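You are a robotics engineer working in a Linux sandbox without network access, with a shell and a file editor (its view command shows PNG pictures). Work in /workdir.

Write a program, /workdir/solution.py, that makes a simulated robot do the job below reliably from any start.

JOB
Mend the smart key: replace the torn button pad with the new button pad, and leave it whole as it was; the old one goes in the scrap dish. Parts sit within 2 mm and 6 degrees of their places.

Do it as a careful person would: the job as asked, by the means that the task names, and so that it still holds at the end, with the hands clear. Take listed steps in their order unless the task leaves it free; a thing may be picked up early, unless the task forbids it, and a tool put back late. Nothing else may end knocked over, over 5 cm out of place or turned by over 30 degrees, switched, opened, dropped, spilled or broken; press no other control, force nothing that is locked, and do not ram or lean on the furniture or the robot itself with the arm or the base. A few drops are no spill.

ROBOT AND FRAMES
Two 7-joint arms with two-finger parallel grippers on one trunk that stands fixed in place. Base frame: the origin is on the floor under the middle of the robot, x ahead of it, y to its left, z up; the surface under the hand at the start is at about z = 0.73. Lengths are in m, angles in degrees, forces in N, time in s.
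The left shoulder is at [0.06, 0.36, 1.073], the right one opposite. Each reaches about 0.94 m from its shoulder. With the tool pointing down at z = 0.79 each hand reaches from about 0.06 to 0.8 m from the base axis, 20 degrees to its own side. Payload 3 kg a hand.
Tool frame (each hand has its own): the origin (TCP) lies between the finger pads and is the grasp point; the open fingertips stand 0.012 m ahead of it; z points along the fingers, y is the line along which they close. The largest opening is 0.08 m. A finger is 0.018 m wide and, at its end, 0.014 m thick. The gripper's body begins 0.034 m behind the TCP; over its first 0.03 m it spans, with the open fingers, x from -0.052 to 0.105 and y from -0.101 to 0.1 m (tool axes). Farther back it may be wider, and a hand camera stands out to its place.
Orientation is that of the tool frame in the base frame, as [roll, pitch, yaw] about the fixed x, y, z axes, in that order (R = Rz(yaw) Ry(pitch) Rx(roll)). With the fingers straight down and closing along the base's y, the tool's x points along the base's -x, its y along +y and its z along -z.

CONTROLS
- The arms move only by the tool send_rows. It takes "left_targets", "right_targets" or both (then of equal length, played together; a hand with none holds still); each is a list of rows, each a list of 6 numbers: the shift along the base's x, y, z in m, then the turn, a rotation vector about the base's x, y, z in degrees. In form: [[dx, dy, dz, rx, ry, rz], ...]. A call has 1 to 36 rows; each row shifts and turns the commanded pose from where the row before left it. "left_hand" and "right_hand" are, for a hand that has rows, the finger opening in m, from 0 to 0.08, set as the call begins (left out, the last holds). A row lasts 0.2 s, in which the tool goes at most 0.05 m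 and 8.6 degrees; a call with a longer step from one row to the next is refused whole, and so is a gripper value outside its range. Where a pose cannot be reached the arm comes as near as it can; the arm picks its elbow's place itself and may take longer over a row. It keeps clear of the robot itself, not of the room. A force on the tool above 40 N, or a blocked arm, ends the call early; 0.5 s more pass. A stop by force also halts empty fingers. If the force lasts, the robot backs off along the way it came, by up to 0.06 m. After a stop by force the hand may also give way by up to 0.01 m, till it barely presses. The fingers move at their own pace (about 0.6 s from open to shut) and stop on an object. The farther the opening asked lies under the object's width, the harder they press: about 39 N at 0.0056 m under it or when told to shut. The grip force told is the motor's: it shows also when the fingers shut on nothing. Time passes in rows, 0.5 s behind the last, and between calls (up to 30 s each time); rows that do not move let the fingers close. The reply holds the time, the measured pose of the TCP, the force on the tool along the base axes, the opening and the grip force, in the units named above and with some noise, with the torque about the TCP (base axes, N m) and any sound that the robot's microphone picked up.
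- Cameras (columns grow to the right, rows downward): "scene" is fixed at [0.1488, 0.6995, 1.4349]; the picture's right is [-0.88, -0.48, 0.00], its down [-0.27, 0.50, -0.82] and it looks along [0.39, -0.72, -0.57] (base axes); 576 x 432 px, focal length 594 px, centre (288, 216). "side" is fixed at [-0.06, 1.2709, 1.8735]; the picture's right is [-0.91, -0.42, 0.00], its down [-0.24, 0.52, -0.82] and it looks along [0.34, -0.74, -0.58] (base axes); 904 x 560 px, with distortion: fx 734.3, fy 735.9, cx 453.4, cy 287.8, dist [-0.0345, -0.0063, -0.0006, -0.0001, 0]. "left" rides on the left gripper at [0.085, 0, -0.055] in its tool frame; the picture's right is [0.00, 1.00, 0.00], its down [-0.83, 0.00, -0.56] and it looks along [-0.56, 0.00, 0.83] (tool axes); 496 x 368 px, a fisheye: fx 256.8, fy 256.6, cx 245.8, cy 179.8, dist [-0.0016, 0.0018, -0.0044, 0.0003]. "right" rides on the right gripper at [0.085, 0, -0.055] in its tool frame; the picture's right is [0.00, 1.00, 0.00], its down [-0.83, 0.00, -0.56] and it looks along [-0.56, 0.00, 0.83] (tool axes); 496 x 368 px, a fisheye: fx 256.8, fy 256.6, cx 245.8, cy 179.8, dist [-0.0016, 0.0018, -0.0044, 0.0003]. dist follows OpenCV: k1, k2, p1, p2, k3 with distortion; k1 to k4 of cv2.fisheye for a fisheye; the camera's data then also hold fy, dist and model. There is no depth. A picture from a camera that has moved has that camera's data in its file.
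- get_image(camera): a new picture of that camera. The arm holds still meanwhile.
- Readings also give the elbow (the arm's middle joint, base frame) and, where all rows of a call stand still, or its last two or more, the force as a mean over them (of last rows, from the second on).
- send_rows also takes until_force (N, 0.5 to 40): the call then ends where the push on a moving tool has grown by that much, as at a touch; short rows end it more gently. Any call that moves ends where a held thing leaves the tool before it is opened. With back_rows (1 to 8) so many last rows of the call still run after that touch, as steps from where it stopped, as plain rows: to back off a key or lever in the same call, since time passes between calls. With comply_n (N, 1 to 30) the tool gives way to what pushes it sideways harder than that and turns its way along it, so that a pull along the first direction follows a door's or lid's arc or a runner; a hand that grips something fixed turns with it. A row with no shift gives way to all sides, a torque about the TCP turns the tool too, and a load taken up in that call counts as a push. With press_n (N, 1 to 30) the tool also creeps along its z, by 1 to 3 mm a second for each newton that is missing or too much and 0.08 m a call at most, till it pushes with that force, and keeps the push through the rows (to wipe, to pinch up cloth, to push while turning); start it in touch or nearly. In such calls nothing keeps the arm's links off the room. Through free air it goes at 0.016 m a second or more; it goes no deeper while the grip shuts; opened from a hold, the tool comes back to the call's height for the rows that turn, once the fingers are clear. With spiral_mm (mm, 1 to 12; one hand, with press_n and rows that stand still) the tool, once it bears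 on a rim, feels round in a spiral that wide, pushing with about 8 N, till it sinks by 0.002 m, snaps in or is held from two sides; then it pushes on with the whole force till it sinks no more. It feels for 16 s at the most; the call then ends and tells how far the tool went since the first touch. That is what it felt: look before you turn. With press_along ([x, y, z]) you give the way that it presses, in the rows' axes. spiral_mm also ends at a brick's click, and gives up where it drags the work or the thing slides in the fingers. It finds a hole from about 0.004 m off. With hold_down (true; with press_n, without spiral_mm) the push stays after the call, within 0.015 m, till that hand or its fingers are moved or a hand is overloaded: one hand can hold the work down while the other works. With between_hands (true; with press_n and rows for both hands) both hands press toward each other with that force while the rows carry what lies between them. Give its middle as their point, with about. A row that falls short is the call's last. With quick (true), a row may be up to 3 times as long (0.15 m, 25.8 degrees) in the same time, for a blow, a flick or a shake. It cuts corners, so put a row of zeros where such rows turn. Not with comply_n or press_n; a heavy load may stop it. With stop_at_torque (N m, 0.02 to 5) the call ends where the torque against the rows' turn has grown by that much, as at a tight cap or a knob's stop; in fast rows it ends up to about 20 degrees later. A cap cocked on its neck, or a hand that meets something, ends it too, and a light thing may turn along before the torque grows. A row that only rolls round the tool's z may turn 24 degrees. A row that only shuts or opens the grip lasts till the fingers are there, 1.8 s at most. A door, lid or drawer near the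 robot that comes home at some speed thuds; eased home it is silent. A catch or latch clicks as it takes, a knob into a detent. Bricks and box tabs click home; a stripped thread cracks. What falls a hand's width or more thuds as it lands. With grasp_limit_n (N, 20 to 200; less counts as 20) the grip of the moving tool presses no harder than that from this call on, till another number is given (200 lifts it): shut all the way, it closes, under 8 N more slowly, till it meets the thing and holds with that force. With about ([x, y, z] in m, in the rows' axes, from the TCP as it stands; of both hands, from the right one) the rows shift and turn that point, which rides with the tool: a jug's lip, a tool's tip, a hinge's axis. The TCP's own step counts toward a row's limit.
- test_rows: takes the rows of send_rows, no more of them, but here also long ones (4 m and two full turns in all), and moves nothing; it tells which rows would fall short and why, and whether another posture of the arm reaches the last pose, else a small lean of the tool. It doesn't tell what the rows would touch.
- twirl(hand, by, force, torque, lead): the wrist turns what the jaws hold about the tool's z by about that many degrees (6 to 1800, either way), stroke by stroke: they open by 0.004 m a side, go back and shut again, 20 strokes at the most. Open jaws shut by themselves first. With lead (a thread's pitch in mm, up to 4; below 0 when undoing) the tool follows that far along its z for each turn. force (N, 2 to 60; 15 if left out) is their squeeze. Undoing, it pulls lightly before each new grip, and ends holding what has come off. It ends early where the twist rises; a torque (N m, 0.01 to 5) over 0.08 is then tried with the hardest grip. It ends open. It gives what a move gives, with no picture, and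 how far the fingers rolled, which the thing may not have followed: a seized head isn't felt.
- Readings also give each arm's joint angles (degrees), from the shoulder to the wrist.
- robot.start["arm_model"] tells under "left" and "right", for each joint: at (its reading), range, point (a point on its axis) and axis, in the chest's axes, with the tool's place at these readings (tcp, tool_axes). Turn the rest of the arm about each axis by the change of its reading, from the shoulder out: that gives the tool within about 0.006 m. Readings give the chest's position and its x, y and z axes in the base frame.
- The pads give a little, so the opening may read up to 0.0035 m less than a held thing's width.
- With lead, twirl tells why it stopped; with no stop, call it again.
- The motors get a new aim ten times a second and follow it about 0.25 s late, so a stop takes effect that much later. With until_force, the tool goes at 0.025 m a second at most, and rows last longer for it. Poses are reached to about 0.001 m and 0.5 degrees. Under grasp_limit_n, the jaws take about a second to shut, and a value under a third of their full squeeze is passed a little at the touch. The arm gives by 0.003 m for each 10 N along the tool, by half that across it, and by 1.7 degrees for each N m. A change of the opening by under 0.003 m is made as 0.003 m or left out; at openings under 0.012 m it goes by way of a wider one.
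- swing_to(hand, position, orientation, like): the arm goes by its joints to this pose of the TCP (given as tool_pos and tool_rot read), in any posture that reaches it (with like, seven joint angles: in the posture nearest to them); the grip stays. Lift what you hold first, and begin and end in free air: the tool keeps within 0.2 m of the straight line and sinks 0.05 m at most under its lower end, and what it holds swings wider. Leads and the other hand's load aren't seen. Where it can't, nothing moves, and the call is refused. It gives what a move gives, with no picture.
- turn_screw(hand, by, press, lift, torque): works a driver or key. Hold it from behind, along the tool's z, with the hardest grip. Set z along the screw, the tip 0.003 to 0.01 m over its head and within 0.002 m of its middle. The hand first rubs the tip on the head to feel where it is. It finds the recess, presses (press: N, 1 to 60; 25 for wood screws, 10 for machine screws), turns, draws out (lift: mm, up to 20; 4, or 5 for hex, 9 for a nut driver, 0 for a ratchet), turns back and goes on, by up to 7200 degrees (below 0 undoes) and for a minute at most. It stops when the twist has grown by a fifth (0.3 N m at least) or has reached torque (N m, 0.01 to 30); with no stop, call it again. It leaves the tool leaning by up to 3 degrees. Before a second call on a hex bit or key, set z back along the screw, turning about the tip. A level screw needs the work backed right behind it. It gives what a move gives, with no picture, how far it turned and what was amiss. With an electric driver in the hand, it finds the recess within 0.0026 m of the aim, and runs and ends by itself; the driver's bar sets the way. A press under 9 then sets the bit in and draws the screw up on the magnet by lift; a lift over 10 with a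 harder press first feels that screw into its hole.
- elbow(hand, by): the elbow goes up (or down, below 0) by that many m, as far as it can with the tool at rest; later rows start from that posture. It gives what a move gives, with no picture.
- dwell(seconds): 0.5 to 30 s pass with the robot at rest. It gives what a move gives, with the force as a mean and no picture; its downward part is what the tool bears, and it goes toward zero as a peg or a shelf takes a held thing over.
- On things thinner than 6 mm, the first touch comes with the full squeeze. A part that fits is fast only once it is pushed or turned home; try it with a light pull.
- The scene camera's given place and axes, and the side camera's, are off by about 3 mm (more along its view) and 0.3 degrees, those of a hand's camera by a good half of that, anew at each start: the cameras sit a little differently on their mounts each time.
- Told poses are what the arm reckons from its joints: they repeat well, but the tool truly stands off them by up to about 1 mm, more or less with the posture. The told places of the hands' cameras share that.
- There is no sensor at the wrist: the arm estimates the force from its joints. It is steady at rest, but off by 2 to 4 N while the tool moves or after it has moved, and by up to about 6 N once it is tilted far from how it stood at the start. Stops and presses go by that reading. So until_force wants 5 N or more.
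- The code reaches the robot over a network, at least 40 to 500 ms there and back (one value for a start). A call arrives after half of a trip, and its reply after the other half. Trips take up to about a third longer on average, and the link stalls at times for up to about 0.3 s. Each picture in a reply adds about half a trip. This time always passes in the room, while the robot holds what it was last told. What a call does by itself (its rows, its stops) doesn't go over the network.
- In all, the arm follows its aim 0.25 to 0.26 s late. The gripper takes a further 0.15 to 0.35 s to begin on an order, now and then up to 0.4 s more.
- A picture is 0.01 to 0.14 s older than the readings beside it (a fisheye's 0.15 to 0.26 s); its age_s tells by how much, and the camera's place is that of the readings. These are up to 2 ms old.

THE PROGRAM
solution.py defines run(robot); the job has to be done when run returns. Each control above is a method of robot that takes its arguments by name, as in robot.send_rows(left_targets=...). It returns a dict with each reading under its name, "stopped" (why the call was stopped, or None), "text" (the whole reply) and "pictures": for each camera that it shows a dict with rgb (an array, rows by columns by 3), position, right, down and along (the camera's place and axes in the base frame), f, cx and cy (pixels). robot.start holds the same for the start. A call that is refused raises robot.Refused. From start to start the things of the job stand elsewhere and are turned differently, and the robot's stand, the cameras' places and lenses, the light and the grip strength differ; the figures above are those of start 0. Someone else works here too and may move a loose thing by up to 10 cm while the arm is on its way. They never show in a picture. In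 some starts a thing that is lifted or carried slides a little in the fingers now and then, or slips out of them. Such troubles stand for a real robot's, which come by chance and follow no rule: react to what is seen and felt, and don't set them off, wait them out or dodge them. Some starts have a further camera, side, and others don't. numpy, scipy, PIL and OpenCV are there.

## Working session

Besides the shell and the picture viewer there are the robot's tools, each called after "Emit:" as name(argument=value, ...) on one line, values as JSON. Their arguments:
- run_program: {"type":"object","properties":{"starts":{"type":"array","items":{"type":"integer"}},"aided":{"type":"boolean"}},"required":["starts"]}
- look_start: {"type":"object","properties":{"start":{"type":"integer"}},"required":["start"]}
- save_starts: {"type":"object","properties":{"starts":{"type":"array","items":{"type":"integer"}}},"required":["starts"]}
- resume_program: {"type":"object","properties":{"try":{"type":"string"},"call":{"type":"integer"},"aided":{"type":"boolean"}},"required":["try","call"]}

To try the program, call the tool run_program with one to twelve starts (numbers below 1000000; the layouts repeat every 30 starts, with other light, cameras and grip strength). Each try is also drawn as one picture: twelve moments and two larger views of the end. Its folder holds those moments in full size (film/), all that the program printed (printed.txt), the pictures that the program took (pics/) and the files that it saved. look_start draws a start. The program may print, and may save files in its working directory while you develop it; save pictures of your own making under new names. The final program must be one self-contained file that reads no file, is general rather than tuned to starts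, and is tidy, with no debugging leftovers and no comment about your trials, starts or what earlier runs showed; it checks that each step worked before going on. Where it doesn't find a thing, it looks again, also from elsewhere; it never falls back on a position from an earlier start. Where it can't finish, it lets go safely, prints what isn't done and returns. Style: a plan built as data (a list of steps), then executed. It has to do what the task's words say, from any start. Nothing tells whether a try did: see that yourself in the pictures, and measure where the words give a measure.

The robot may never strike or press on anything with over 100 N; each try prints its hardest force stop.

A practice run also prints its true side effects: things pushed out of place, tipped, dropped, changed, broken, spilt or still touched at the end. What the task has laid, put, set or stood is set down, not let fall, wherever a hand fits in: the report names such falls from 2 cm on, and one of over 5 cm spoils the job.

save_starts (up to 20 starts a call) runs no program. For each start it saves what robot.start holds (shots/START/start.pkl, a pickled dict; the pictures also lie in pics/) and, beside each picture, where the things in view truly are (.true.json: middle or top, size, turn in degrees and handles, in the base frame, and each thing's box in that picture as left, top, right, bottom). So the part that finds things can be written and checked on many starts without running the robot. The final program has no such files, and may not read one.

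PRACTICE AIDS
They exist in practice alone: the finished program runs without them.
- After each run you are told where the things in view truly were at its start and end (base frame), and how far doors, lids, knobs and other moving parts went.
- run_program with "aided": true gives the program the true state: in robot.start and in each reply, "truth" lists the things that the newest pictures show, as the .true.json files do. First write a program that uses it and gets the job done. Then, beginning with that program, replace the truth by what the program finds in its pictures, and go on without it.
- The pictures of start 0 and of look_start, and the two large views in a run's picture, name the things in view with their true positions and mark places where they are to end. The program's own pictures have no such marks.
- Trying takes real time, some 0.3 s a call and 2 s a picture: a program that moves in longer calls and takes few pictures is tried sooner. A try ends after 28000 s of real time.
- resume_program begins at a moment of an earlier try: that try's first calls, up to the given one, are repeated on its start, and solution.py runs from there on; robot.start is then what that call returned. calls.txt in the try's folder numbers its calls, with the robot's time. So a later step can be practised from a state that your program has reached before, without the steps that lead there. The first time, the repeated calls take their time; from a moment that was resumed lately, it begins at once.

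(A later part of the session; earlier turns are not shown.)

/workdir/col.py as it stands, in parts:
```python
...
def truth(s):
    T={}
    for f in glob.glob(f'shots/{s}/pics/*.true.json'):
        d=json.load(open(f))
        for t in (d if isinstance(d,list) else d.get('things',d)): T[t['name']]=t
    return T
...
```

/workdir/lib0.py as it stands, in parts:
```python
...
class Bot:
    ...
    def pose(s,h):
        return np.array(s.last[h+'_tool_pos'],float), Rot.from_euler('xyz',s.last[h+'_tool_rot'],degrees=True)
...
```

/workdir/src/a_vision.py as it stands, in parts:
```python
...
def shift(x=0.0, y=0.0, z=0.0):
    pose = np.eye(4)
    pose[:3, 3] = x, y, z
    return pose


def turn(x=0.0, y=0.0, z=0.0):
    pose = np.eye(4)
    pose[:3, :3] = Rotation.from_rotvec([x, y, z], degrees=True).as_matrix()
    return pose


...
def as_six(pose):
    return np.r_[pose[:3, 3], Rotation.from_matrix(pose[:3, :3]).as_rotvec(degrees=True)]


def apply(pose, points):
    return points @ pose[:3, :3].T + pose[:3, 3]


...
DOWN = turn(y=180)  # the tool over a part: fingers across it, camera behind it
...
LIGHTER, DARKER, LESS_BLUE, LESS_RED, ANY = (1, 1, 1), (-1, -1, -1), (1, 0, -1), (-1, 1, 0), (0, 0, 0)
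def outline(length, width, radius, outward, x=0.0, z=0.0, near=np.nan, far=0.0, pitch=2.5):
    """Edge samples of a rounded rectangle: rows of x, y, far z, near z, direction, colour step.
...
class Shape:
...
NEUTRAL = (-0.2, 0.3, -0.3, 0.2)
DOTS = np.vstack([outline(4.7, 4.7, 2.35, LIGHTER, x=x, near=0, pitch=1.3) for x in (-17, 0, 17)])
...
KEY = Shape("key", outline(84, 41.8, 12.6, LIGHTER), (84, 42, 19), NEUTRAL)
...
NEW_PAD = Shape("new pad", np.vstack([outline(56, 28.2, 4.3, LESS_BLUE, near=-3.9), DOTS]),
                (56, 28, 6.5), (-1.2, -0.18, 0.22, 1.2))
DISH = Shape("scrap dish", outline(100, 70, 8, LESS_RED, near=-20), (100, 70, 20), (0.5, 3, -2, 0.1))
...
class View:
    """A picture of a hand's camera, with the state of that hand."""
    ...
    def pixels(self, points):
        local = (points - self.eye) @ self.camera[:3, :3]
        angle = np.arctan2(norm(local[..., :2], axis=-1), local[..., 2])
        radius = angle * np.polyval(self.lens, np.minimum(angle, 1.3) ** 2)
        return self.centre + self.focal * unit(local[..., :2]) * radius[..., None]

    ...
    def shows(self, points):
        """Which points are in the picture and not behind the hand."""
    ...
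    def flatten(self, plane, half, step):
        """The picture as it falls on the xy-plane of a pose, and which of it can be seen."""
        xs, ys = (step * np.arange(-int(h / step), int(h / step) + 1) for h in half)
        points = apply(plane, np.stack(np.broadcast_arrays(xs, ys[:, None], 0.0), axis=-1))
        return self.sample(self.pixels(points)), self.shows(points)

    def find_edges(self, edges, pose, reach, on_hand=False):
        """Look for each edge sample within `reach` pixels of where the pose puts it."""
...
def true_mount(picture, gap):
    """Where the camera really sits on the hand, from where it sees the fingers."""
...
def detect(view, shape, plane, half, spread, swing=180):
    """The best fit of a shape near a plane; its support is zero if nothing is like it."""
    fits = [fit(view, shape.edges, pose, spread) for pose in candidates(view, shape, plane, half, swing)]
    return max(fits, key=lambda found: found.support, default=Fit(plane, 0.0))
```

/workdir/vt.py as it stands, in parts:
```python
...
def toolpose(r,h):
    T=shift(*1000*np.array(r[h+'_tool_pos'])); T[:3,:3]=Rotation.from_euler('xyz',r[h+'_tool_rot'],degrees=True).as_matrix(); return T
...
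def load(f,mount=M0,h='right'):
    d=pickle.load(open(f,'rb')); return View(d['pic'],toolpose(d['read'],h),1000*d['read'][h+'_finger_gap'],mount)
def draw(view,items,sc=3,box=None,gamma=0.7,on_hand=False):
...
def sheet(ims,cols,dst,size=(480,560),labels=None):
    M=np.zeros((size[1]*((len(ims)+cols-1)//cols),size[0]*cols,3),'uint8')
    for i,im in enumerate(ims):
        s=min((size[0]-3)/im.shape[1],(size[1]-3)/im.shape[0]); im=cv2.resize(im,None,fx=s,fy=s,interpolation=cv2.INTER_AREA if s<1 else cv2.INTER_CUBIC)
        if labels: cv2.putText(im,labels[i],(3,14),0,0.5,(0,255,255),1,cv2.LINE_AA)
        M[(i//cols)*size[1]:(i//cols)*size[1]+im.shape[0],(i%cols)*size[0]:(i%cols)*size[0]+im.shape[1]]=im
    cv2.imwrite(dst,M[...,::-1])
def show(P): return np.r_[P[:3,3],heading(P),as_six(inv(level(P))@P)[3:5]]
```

View /workdir/v/a.png

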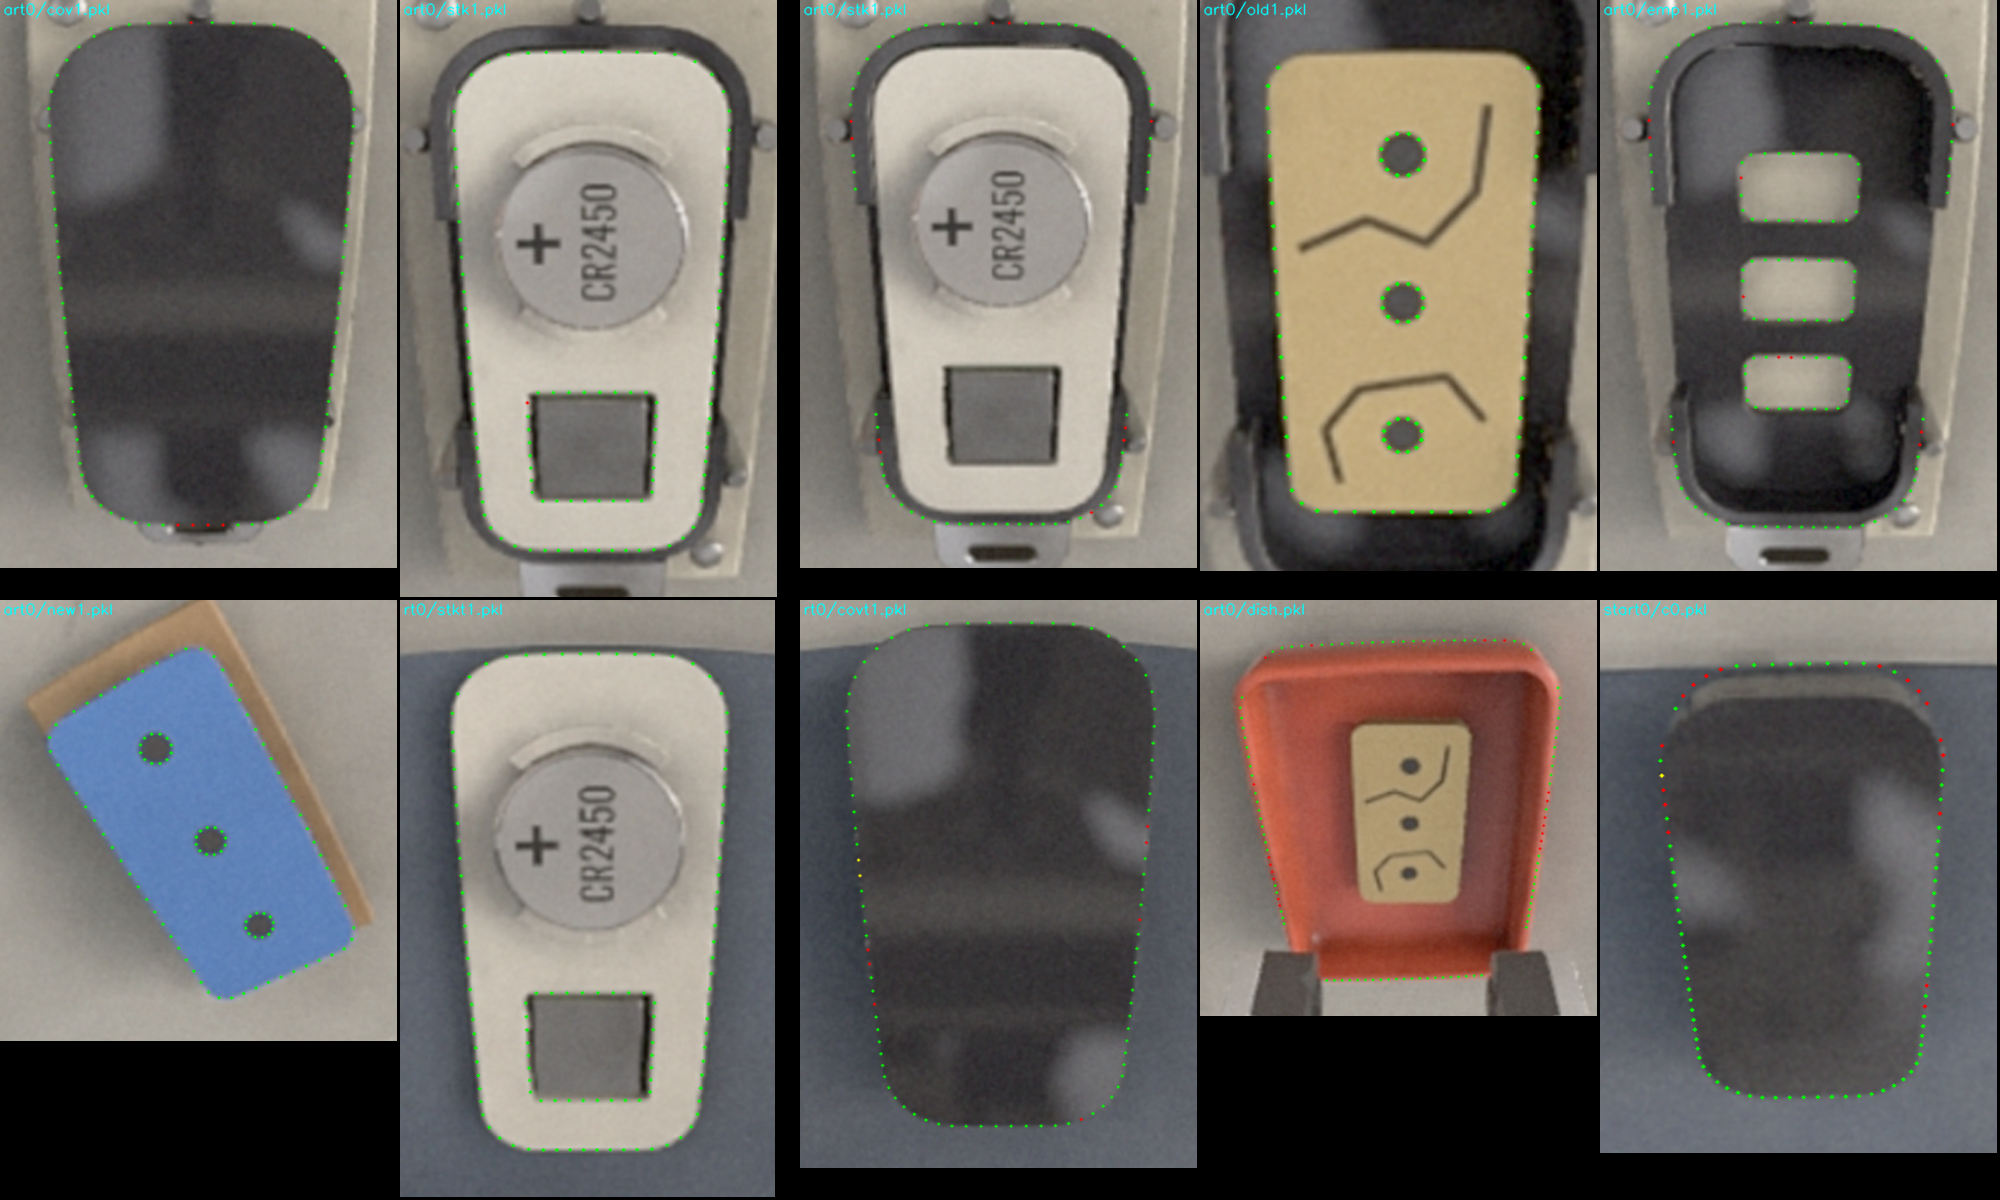

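```bash
cd /workdir; cat > t8.py <<'E'
from vt import *
R9='runs/009_start0/';R11='runs/011_start0/';R12='runs/012_start0/';R13='runs/013_start0/'
ims=[];lab=[]
def go(f,shape,exp,spread=(4,1,3,1,6,1.5),drawit=False):
    v=load(f); r=detect(v,shape,v.tool@DOWN@shift(0,0,exp[1]),(8,2),spread,swing=0); print(f[-13:],shape.name,as_six(inv(v.tool@DOWN)@r.pose),'%.2f'%r.support,'exp',exp)
    if drawit: ims.append(draw(v,[(shape.edges,r.pose)])); lab.append(f[-13:])
for n in '1234': go(R12+f'n{n}.pkl',NEW_PAD,(-0.2,749.8-759.7),drawit=n in'23')
for near in (-2,-2.4):
  B=Shape("board", np.vstack([outline(77, 35.2, 8.7, DARKER, near=near), outline(19, 19, 0.5, LIGHTER, x=19, near=0)]),(77, 35, 3.7), NEUTRAL, 360)
  for n in '01234': go(R12+f's{n}.pkl',B,(130.05-130.9,736-744.6),drawit=n in '23' and near==-2)
  for n in '12': go(R11+f'stkh{n}.pkl',B,(-.1,762.6-767.9))
for near in (-9,-8.5):
  C=Shape("cover", outline(84, 41.85, 12.4, ANY, near=near), (84, 42, 16), NEUTRAL)
  for n in '012345': go(R13+f'c{n}.pkl',C,(131-130.4,747.75-747.7),drawit=n in '1234' and near==-9)
sheet(ims,4,'v/a.png',(500,620),lab)
E
python3 t8.py; cat > t9.py <<'E'
from vt import *
from col import truth
import glob
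tot={}
for f in sorted(glob.glob('shots/*/start.pkl')):
    s=f.split('/')[1]; T=truth(s); st=pickle.load(open(f,'rb'))
    for h in ('right','left'):
        v=View(st['pictures'][h],toolpose(st,h),80,true_mount(st['pictures'][h],80).pose)
        for sh,n,z in ((KEY,'smart key cover',771),(NEW_PAD,'new button pad',750),(DISH,'scrap dish',750)):
            c=np.array(T[n]['centre'])*1000; c[2]=z
            if not v.shows(c+np.array([[30,45,0],[-30,45,0],[30,-45,0],[-30,-45,0]])).all(): continue
            t=time.process_time(); r=detect(v,sh,shift(520,0,z),(270,250),(5,5,3,1,1,5)); e=norm(r.pose[:2,3]-c[:2])
            tot.setdefault(n,[]).append((e,r.support,time.process_time()-t,r.pose[2,3]-z))
            if e>6: print(s,h,n,show(r.pose),c,'%.2f'%r.support)
for n,a in tot.items(): a=np.array(a); print(n,len(a),np.median(a,0),a.min(0),a.max(0))
E
python3 t9.py
```

```text
start0/n1.pkl new pad [  1.46   0.06 -10.78   0.01  -0.76  -0.04] 0.96 exp (-0.2, -9.900000000000091)
start0/n2.pkl new pad [  1.89   0.02 -11.13  -0.11  -1.09  -0.01] 0.97 exp (-0.2, -9.900000000000091)
start0/n3.pkl new pad [  1.07   0.03 -10.41   0.11  -0.88  -0.03] 0.98 exp (-0.2, -9.900000000000091)
start0/n4.pkl new pad [  1.2    0.04 -10.37   0.08  -1.26  -0.02] 0.97 exp (-0.2, -9.900000000000091)
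start0/s0.pkl board [ 0.04  1.61 -8.5   0.06  0.92  0.02] 0.90 exp (-0.8499999999999943, -8.600000000000023)
start0/s1.pkl board [-0.95  0.07 -8.43 -0.21 -0.13 -0.22] 0.98 exp (-0.8499999999999943, -8.600000000000023)
start0/s2.pkl board [-0.81  0.12 -8.52 -0.26 -0.16 -0.22] 0.99 exp (-0.8499999999999943, -8.600000000000023)
start0/s3.pkl board [-0.8   0.1  -8.56 -0.24 -0.21 -0.2 ] 0.89 exp (-0.8499999999999943, -8.600000000000023)
start0/s4.pkl board [-1.01  0.1  -8.34 -0.24 -0.26 -0.17] 0.89 exp (-0.8499999999999943, -8.600000000000023)
rt0/stkh1.pkl board [ 1.16  0.07 -5.53  0.3   0.59  0.11] 0.88 exp (-0.1, -5.2999999999999545)
rt0/stkh2.pkl board [-0.14  0.08 -5.4   0.46 -0.46  0.15] 0.94 exp (-0.1, -5.2999999999999545)
start0/s0.pkl board [ 0.29  1.6  -8.53  0.08  1.06  0.03] 0.90 exp (-0.8499999999999943, -8.600000000000023)
start0/s1.pkl board [-0.74  0.07 -8.47 -0.21  0.03 -0.23] 0.98 exp (-0.8499999999999943, -8.600000000000023)
start0/s2.pkl board [-0.6   0.11 -8.57 -0.25 -0.01 -0.23] 0.99 exp (-0.8499999999999943, -8.600000000000023)
start0/s3.pkl board [-0.57  0.1  -8.62 -0.24 -0.06 -0.2 ] 0.87 exp (-0.8499999999999943, -8.600000000000023)
start0/s4.pkl board [-0.78  0.11 -8.39 -0.24 -0.11 -0.15] 0.89 exp (-0.8499999999999943, -8.600000000000023)
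rt0/stkh1.pkl board [ 1.4   0.07 -5.55  0.29  0.75  0.12] 0.87 exp (-0.1, -5.2999999999999545)
rt0/stkh2.pkl board [ 0.08  0.08 -5.43  0.46 -0.3   0.15] 0.94 exp (-0.1, -5.2999999999999545)
start0/c0.pkl cover [-0.   -0.1   0.44 -0.14  0.14  0.37] 0.74 exp (0.5999999999999943, 0.049999999999954525)
start0/c1.pkl cover [ 0.78  0.04  0.26 -0.05  0.05  0.36] 0.78 exp (0.5999999999999943, 0.049999999999954525)
start0/c2.pkl cover [1.03 0.05 0.24 0.03 0.19 0.29] 0.90 exp (0.5999999999999943, 0.049999999999954525)
start0/c3.pkl cover [1.01 0.02 0.17 0.03 0.1  0.25] 0.87 exp (0.5999999999999943, 0.049999999999954525)
start0/c4.pkl cover [ 1.08  0.05  0.14 -0.08  0.15  0.33] 0.87 exp (0.5999999999999943, 0.049999999999954525)
start0/c5.pkl cover [ 0.83  0.04  0.16 -0.03  0.01  0.27] 0.84 exp (0.5999999999999943, 0.049999999999954525)
start0/c0.pkl cover [-0.3  -0.14  0.42 -0.09  0.03  0.46] 0.70 exp (0.5999999999999943, 0.049999999999954525)
start0/c1.pkl cover [ 0.48  0.02  0.26 -0.01 -0.06  0.38] 0.78 exp (0.5999999999999943, 0.049999999999954525)
start0/c2.pkl cover [0.75 0.05 0.23 0.05 0.09 0.28] 0.93 exp (0.5999999999999943, 0.049999999999954525)
start0/c3.pkl cover [ 0.73  0.03  0.16 -0.   -0.02  0.23] 0.92 exp (0.5999999999999943, 0.049999999999954525)
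start0/c4.pkl cover [ 0.78  0.05  0.13 -0.11  0.04  0.31] 0.88 exp (0.5999999999999943, 0.049999999999954525)
start0/c5.pkl cover [ 0.57  0.04  0.14 -0.   -0.11  0.28] 0.86 exp (0.5999999999999943, 0.049999999999954525)
0 right smart key cover [788.74 134.26 770.76  65.67  -0.09   0.03] [465. -10. 771.] 0.93
0 right scrap dish [612.73 -11.28 742.4  -87.23  -0.42  -1.37] [607. -16. 750.] 0.94
0 left scrap dish [609.83 -22.63 741.8  -86.26   0.22   2.05] [607. -16. 750.] 0.80
1 left scrap dish [553.82 -39.05 743.86 -81.59   0.29   2.33] [552. -33. 750.] 0.93
10 right smart key cover [777.37  42.22 771.49  69.02   0.05  -0.08] [465. -60. 771.] 0.99
11 right scrap dish [716.92   3.23 743.72 -71.32  -1.38  -0.81] [710.  -2. 750.] 0.93
11 left scrap dish [715.93  -7.11 744.92 -69.95  -0.28   1.59] [710.  -2. 750.] 0.93
12 right scrap dish [647.42 -60.38 741.52 -62.29  -1.2   -0.26] [642. -67. 750.] 0.82
13 right scrap dish [718.72 -53.3  742.82 -72.46  -1.47  -0.69] [713. -58. 750.] 0.95
14 left scrap dish [573.89 -93.5  741.44 -86.98   0.42   1.32] [575. -86. 750.] 0.92
15 right scrap dish [ 681.2  -120.83  742.52   72.51    0.8     0.68] [ 676. -125.  750.] 0.68
15 left scrap dish [ 679.13 -134.51  741.76   71.39    1.4    -1.29] [ 676. -125.  750.] 0.85
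16 right scrap dish [729.78  55.05 742.58 -77.52  -0.68  -1.15] [725.  50. 750.] 0.95
16 left scrap dish [730.59  44.11 741.6  -77.6   -1.02   1.51] [725.  50. 750.] 0.91
17 right scrap dish [603.86  21.62 742.32 -36.43  -1.76  -0.45] [600.  17. 750.] 0.98
18 right scrap dish [713.36 -65.51 743.93  53.3    0.29   1.78] [707. -69. 750.] 0.81
18 left scrap dish [713.59 -75.45 742.75  52.91   1.93   0.29] [707. -69. 750.] 0.89
2 right scrap dish [724.5  -28.19 743.75  74.59   0.14   1.28] [720. -34. 750.] 0.96
2 left scrap dish [723.65 -40.1  743.63  75.42   1.68  -1.1 ] [720. -34. 750.] 0.84
20 left scrap dish [604.3   48.96 742.98  86.04   0.23  -2.  ] [603.  55. 750.] 0.69
21 right scrap dish [607.74  19.67 743.21 -73.26  -1.19  -1.08] [602.  14. 750.] 0.93
22 right smart key cover [767.81  62.04 770.69  64.86   0.02   0.11] [465. -60. 771.] 0.82
23 right scrap dish [656.41   2.94 743.15  75.14   0.07   1.93] [654.  -3. 750.] 0.82
23 left scrap dish [657.79  -7.99 741.74  75.45   1.57  -1.25] [654.  -3. 750.] 0.77
24 left scrap dish [ 665.37 -114.33  742.19   65.14    1.69   -0.18] [ 660. -110.  750.] 0.95
25 right scrap dish [646.27  34.29 741.42 -85.36  -0.46  -0.86] [640.  31. 750.] 0.90
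25 left scrap dish [646.81  26.46 742.25 -84.77  -0.82   1.42] [640.  31. 750.] 0.95
26 right scrap dish [655.14   5.53 741.3  -70.77  -1.15  -1.39] [652.  -1. 750.] 0.86
26 left scrap dish [654.59  -6.82 743.8  -70.15  -0.03   2.17] [652.  -1. 750.] 0.76
27 right smart key cover [775.91 217.21 771.78  67.33  -0.08  -0.05] [465.  40. 771.] 0.85
27 right scrap dish [587.76  62.43 742.55  32.32  -0.64   0.67] [584.  57. 750.] 0.81
28 right scrap dish [669.6   25.26 741.2  -82.27  -0.22  -1.77] [667.  19. 750.] 0.89
28 left scrap dish [672.56  13.23 743.08 -81.3   -0.27   1.76] [667.  19. 750.] 0.82
29 left scrap dish [594.1   13.67 742.39 -91.    -0.05   1.75] [593.  21. 750.] 0.76
3 right scrap dish [593.51 133.02 739.31 -38.24  -1.25   0.07] [592. 126. 750.] 0.85
3 left scrap dish [597.6  120.82 740.63 -38.08  -0.48   1.08] [592. 126. 750.] 0.93
4 right scrap dish [586.01 -28.06 745.31  44.82  -0.06   1.46] [577. -24. 750.] 0.69
4 left scrap dish [577.47 -30.96 741.72  44.96   1.76  -1.28] [577. -24. 750.] 0.91
6 left scrap dish [664.85 -74.55 741.31  61.96   1.92  -0.48] [660. -69. 750.] 0.84
8 right scrap dish [615.7   97.14 741.37 -71.96  -1.04  -0.03] [609.  94. 750.] 0.94
8 left scrap dish [611.05  87.95 746.35 -72.42   0.     1.86] [609.  94. 750.] 0.92
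900030 left smart key cover [784.6   69.23 771.97  56.62   0.     0.03] [465. -10. 771.] 0.93
900030 left scrap dish [612.24 -22.75 741.19 -86.98  -0.61   1.28] [607. -16. 750.] 0.93
900031 right smart key cover [777.43 104.63 770.23  66.19  -0.01  -0.25] [465. -10. 771.] 0.99
900031 right scrap dish [554.62 -27.46 741.75 -82.54   0.24  -0.84] [552. -33. 750.] 0.93
900032 left scrap dish [725.59 -42.19 743.29  75.36   1.55  -1.07] [720. -34. 750.] 0.91
900033 right scrap dish [596.23 130.79 742.36 -38.01  -1.67   0.36] [592. 126. 750.] 0.94
900033 left scrap dish [597.38 121.95 741.36 -38.32   0.14   0.91] [592. 126. 750.] 0.97
900034 left scrap dish [580.71 -27.74 742.98  44.44   2.11  -0.17] [577. -23. 750.] 0.78
900035 left scrap dish [588.89  30.59 743.46   4.44   2.15   0.29] [587.  38. 750.] 0.78
900036 left scrap dish [662.46 -80.02 740.64  61.91   1.61  -1.74] [660. -69. 750.] 0.85
900037 right scrap dish [745.42  28.87 742.43 -76.6   -0.98  -0.85] [740.  22. 750.] 0.90
900037 left scrap dish [742.28  15.29 744.71 -75.81   0.14   1.53] [740.  22. 750.] 0.94Traceback (most recent call last):
  File "/workdir/t9.py", line 10, in <module>
    c=np.array(T[n]['centre'])*1000; c[2]=z
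               ~^^^
KeyError: 'scrap dish'
```

View /workdir/v/a.png

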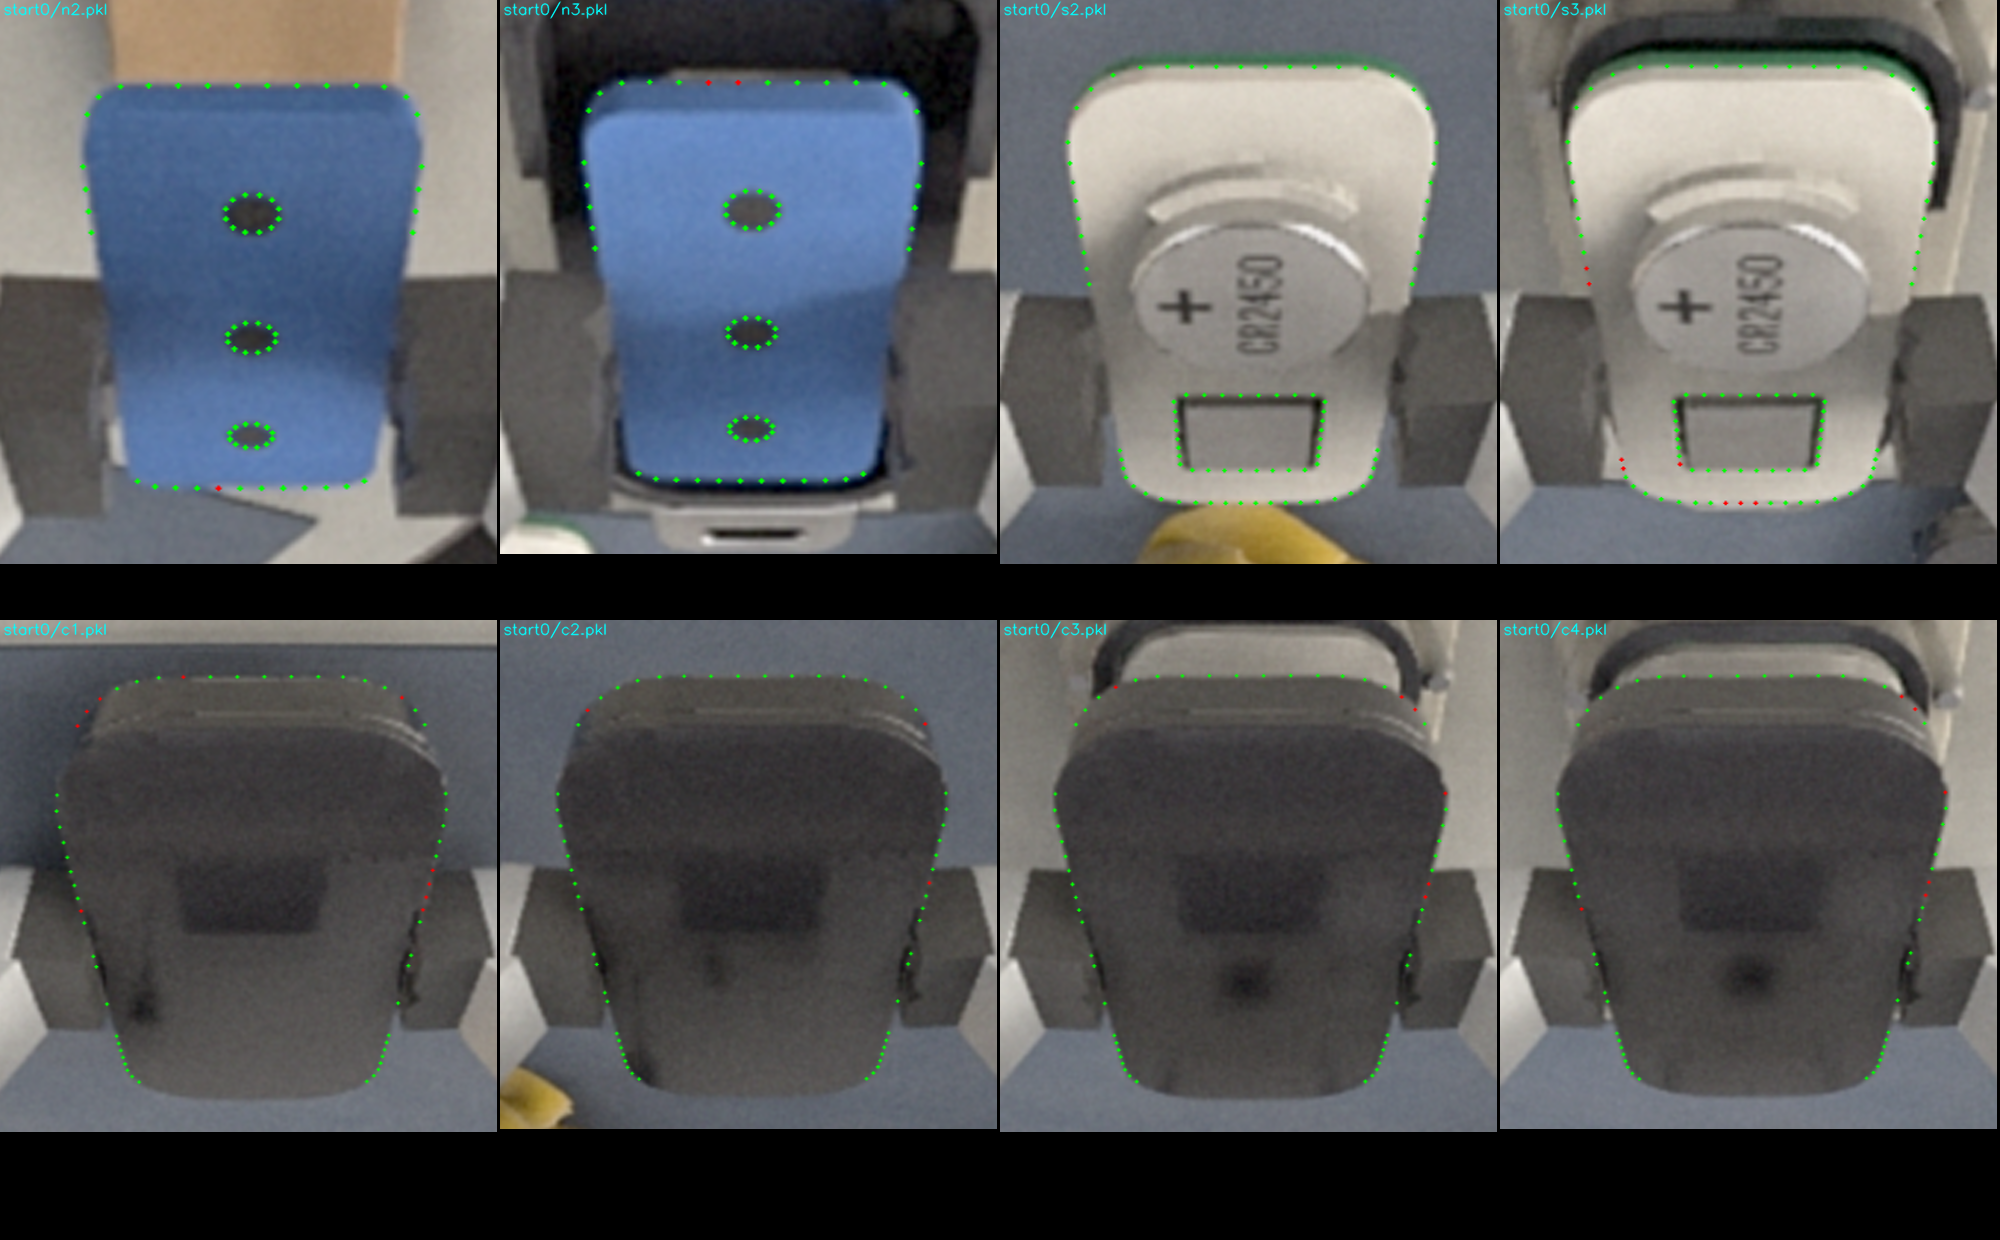

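```bash
cd /workdir; cat > t10.py <<'E'
from vt import *
from scipy.optimize import least_squares
R9='runs/009_start0/';R11='runs/011_start0/';R12='runs/012_start0/';R13='runs/013_start0/'
for n in '0123':
  v=load(R12+f'n{n}.pkl')
  for W,near in ((28.2,-3.9),(28,-3.9),(27.6,-3.9),(28,-3.5)):
    sh=Shape("new pad", np.vstack([outline(56, W, 4.3, LESS_BLUE, near=near), DOTS]),(56, 28, 6.5), (-1.2, -0.18, 0.22, 1.2))
    r=detect(v,sh,v.tool@DOWN@shift(0,0,-10),(8,2),(4,1,3,1,6,1.5),swing=0); 
    P,F,A,t=v.find_edges(sh.edges,r.pose,1.5); m=((v.pixels(apply(r.pose,P))-F)*A).sum(1)
    print(n,W,near,as_six(inv(v.tool@DOWN)@r.pose),'%.2f %.3f'%(r.support,np.mean(np.abs(m))))
import geo
ims=[]
for f in (R11+'dish.pkl',R9+'cov3.pkl',R9+'cov4.pkl',R11+'oldh3.pkl'):
    v=load(f); P=shift(606.5,-16,750)@turn(z=93)
    im,_=v.flatten(P,(70,55),0.2); im=im.clip(0,255).astype('uint8').copy()
    for e in outline(100,70,8,ANY): cv2.circle(im,(int(350+e[0]*5),int(275+e[1]*5)),1,(0,255,0),-1)
    ims.append(im)
sheet(ims,2,'v/a.png',(710,560))
E
python3 t10.py
```

```text
0 28.2 -3.9 [  0.64   1.12 -10.09   0.02  -0.36   0.05] 0.97 0.177
0 28 -3.9 [ 0.18  1.11 -9.69  0.02 -0.07  0.05] 0.97 0.155
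0 27.6 -3.9 [-0.73  1.09 -8.9   0.06  0.48  0.07] 0.98 0.153
0 28 -3.5 [-0.05  1.11 -9.6   0.02 -0.23  0.05] 0.97 0.223
1 28.2 -3.9 [  1.48   0.06 -10.79   0.01  -0.77  -0.05] 0.96 0.303
1 28 -3.9 [  1.18   0.06 -10.54   0.01  -0.58  -0.04] 0.96 0.266
1 27.6 -3.9 [ 0.53  0.05 -9.98  0.   -0.17 -0.05] 0.98 0.200
1 28 -3.5 [  0.98   0.05 -10.46   0.02  -0.72  -0.05] 0.94 0.379
2 28.2 -3.9 [  1.89   0.02 -11.13  -0.11  -1.09  -0.01] 0.97 0.281
2 28 -3.9 [  1.54   0.01 -10.82  -0.11  -0.86  -0.01] 0.97 0.249
2 27.6 -3.9 [  0.82   0.   -10.2   -0.14  -0.38  -0.05] 0.97 0.191
2 28 -3.5 [  1.18  -0.03 -10.6   -0.13  -0.84  -0.1 ] 0.97 0.364
3 28.2 -3.9 [  1.07   0.03 -10.42   0.1   -0.88  -0.03] 0.98 0.288
3 28 -3.9 [  0.71   0.03 -10.1    0.11  -0.64  -0.03] 0.98 0.221
3 27.6 -3.9 [-0.03  0.03 -9.45  0.1  -0.16 -0.01] 0.98 0.186
3 28 -3.5 [  0.47   0.02 -10.01   0.12  -0.82  -0.04] 0.98 0.324
```

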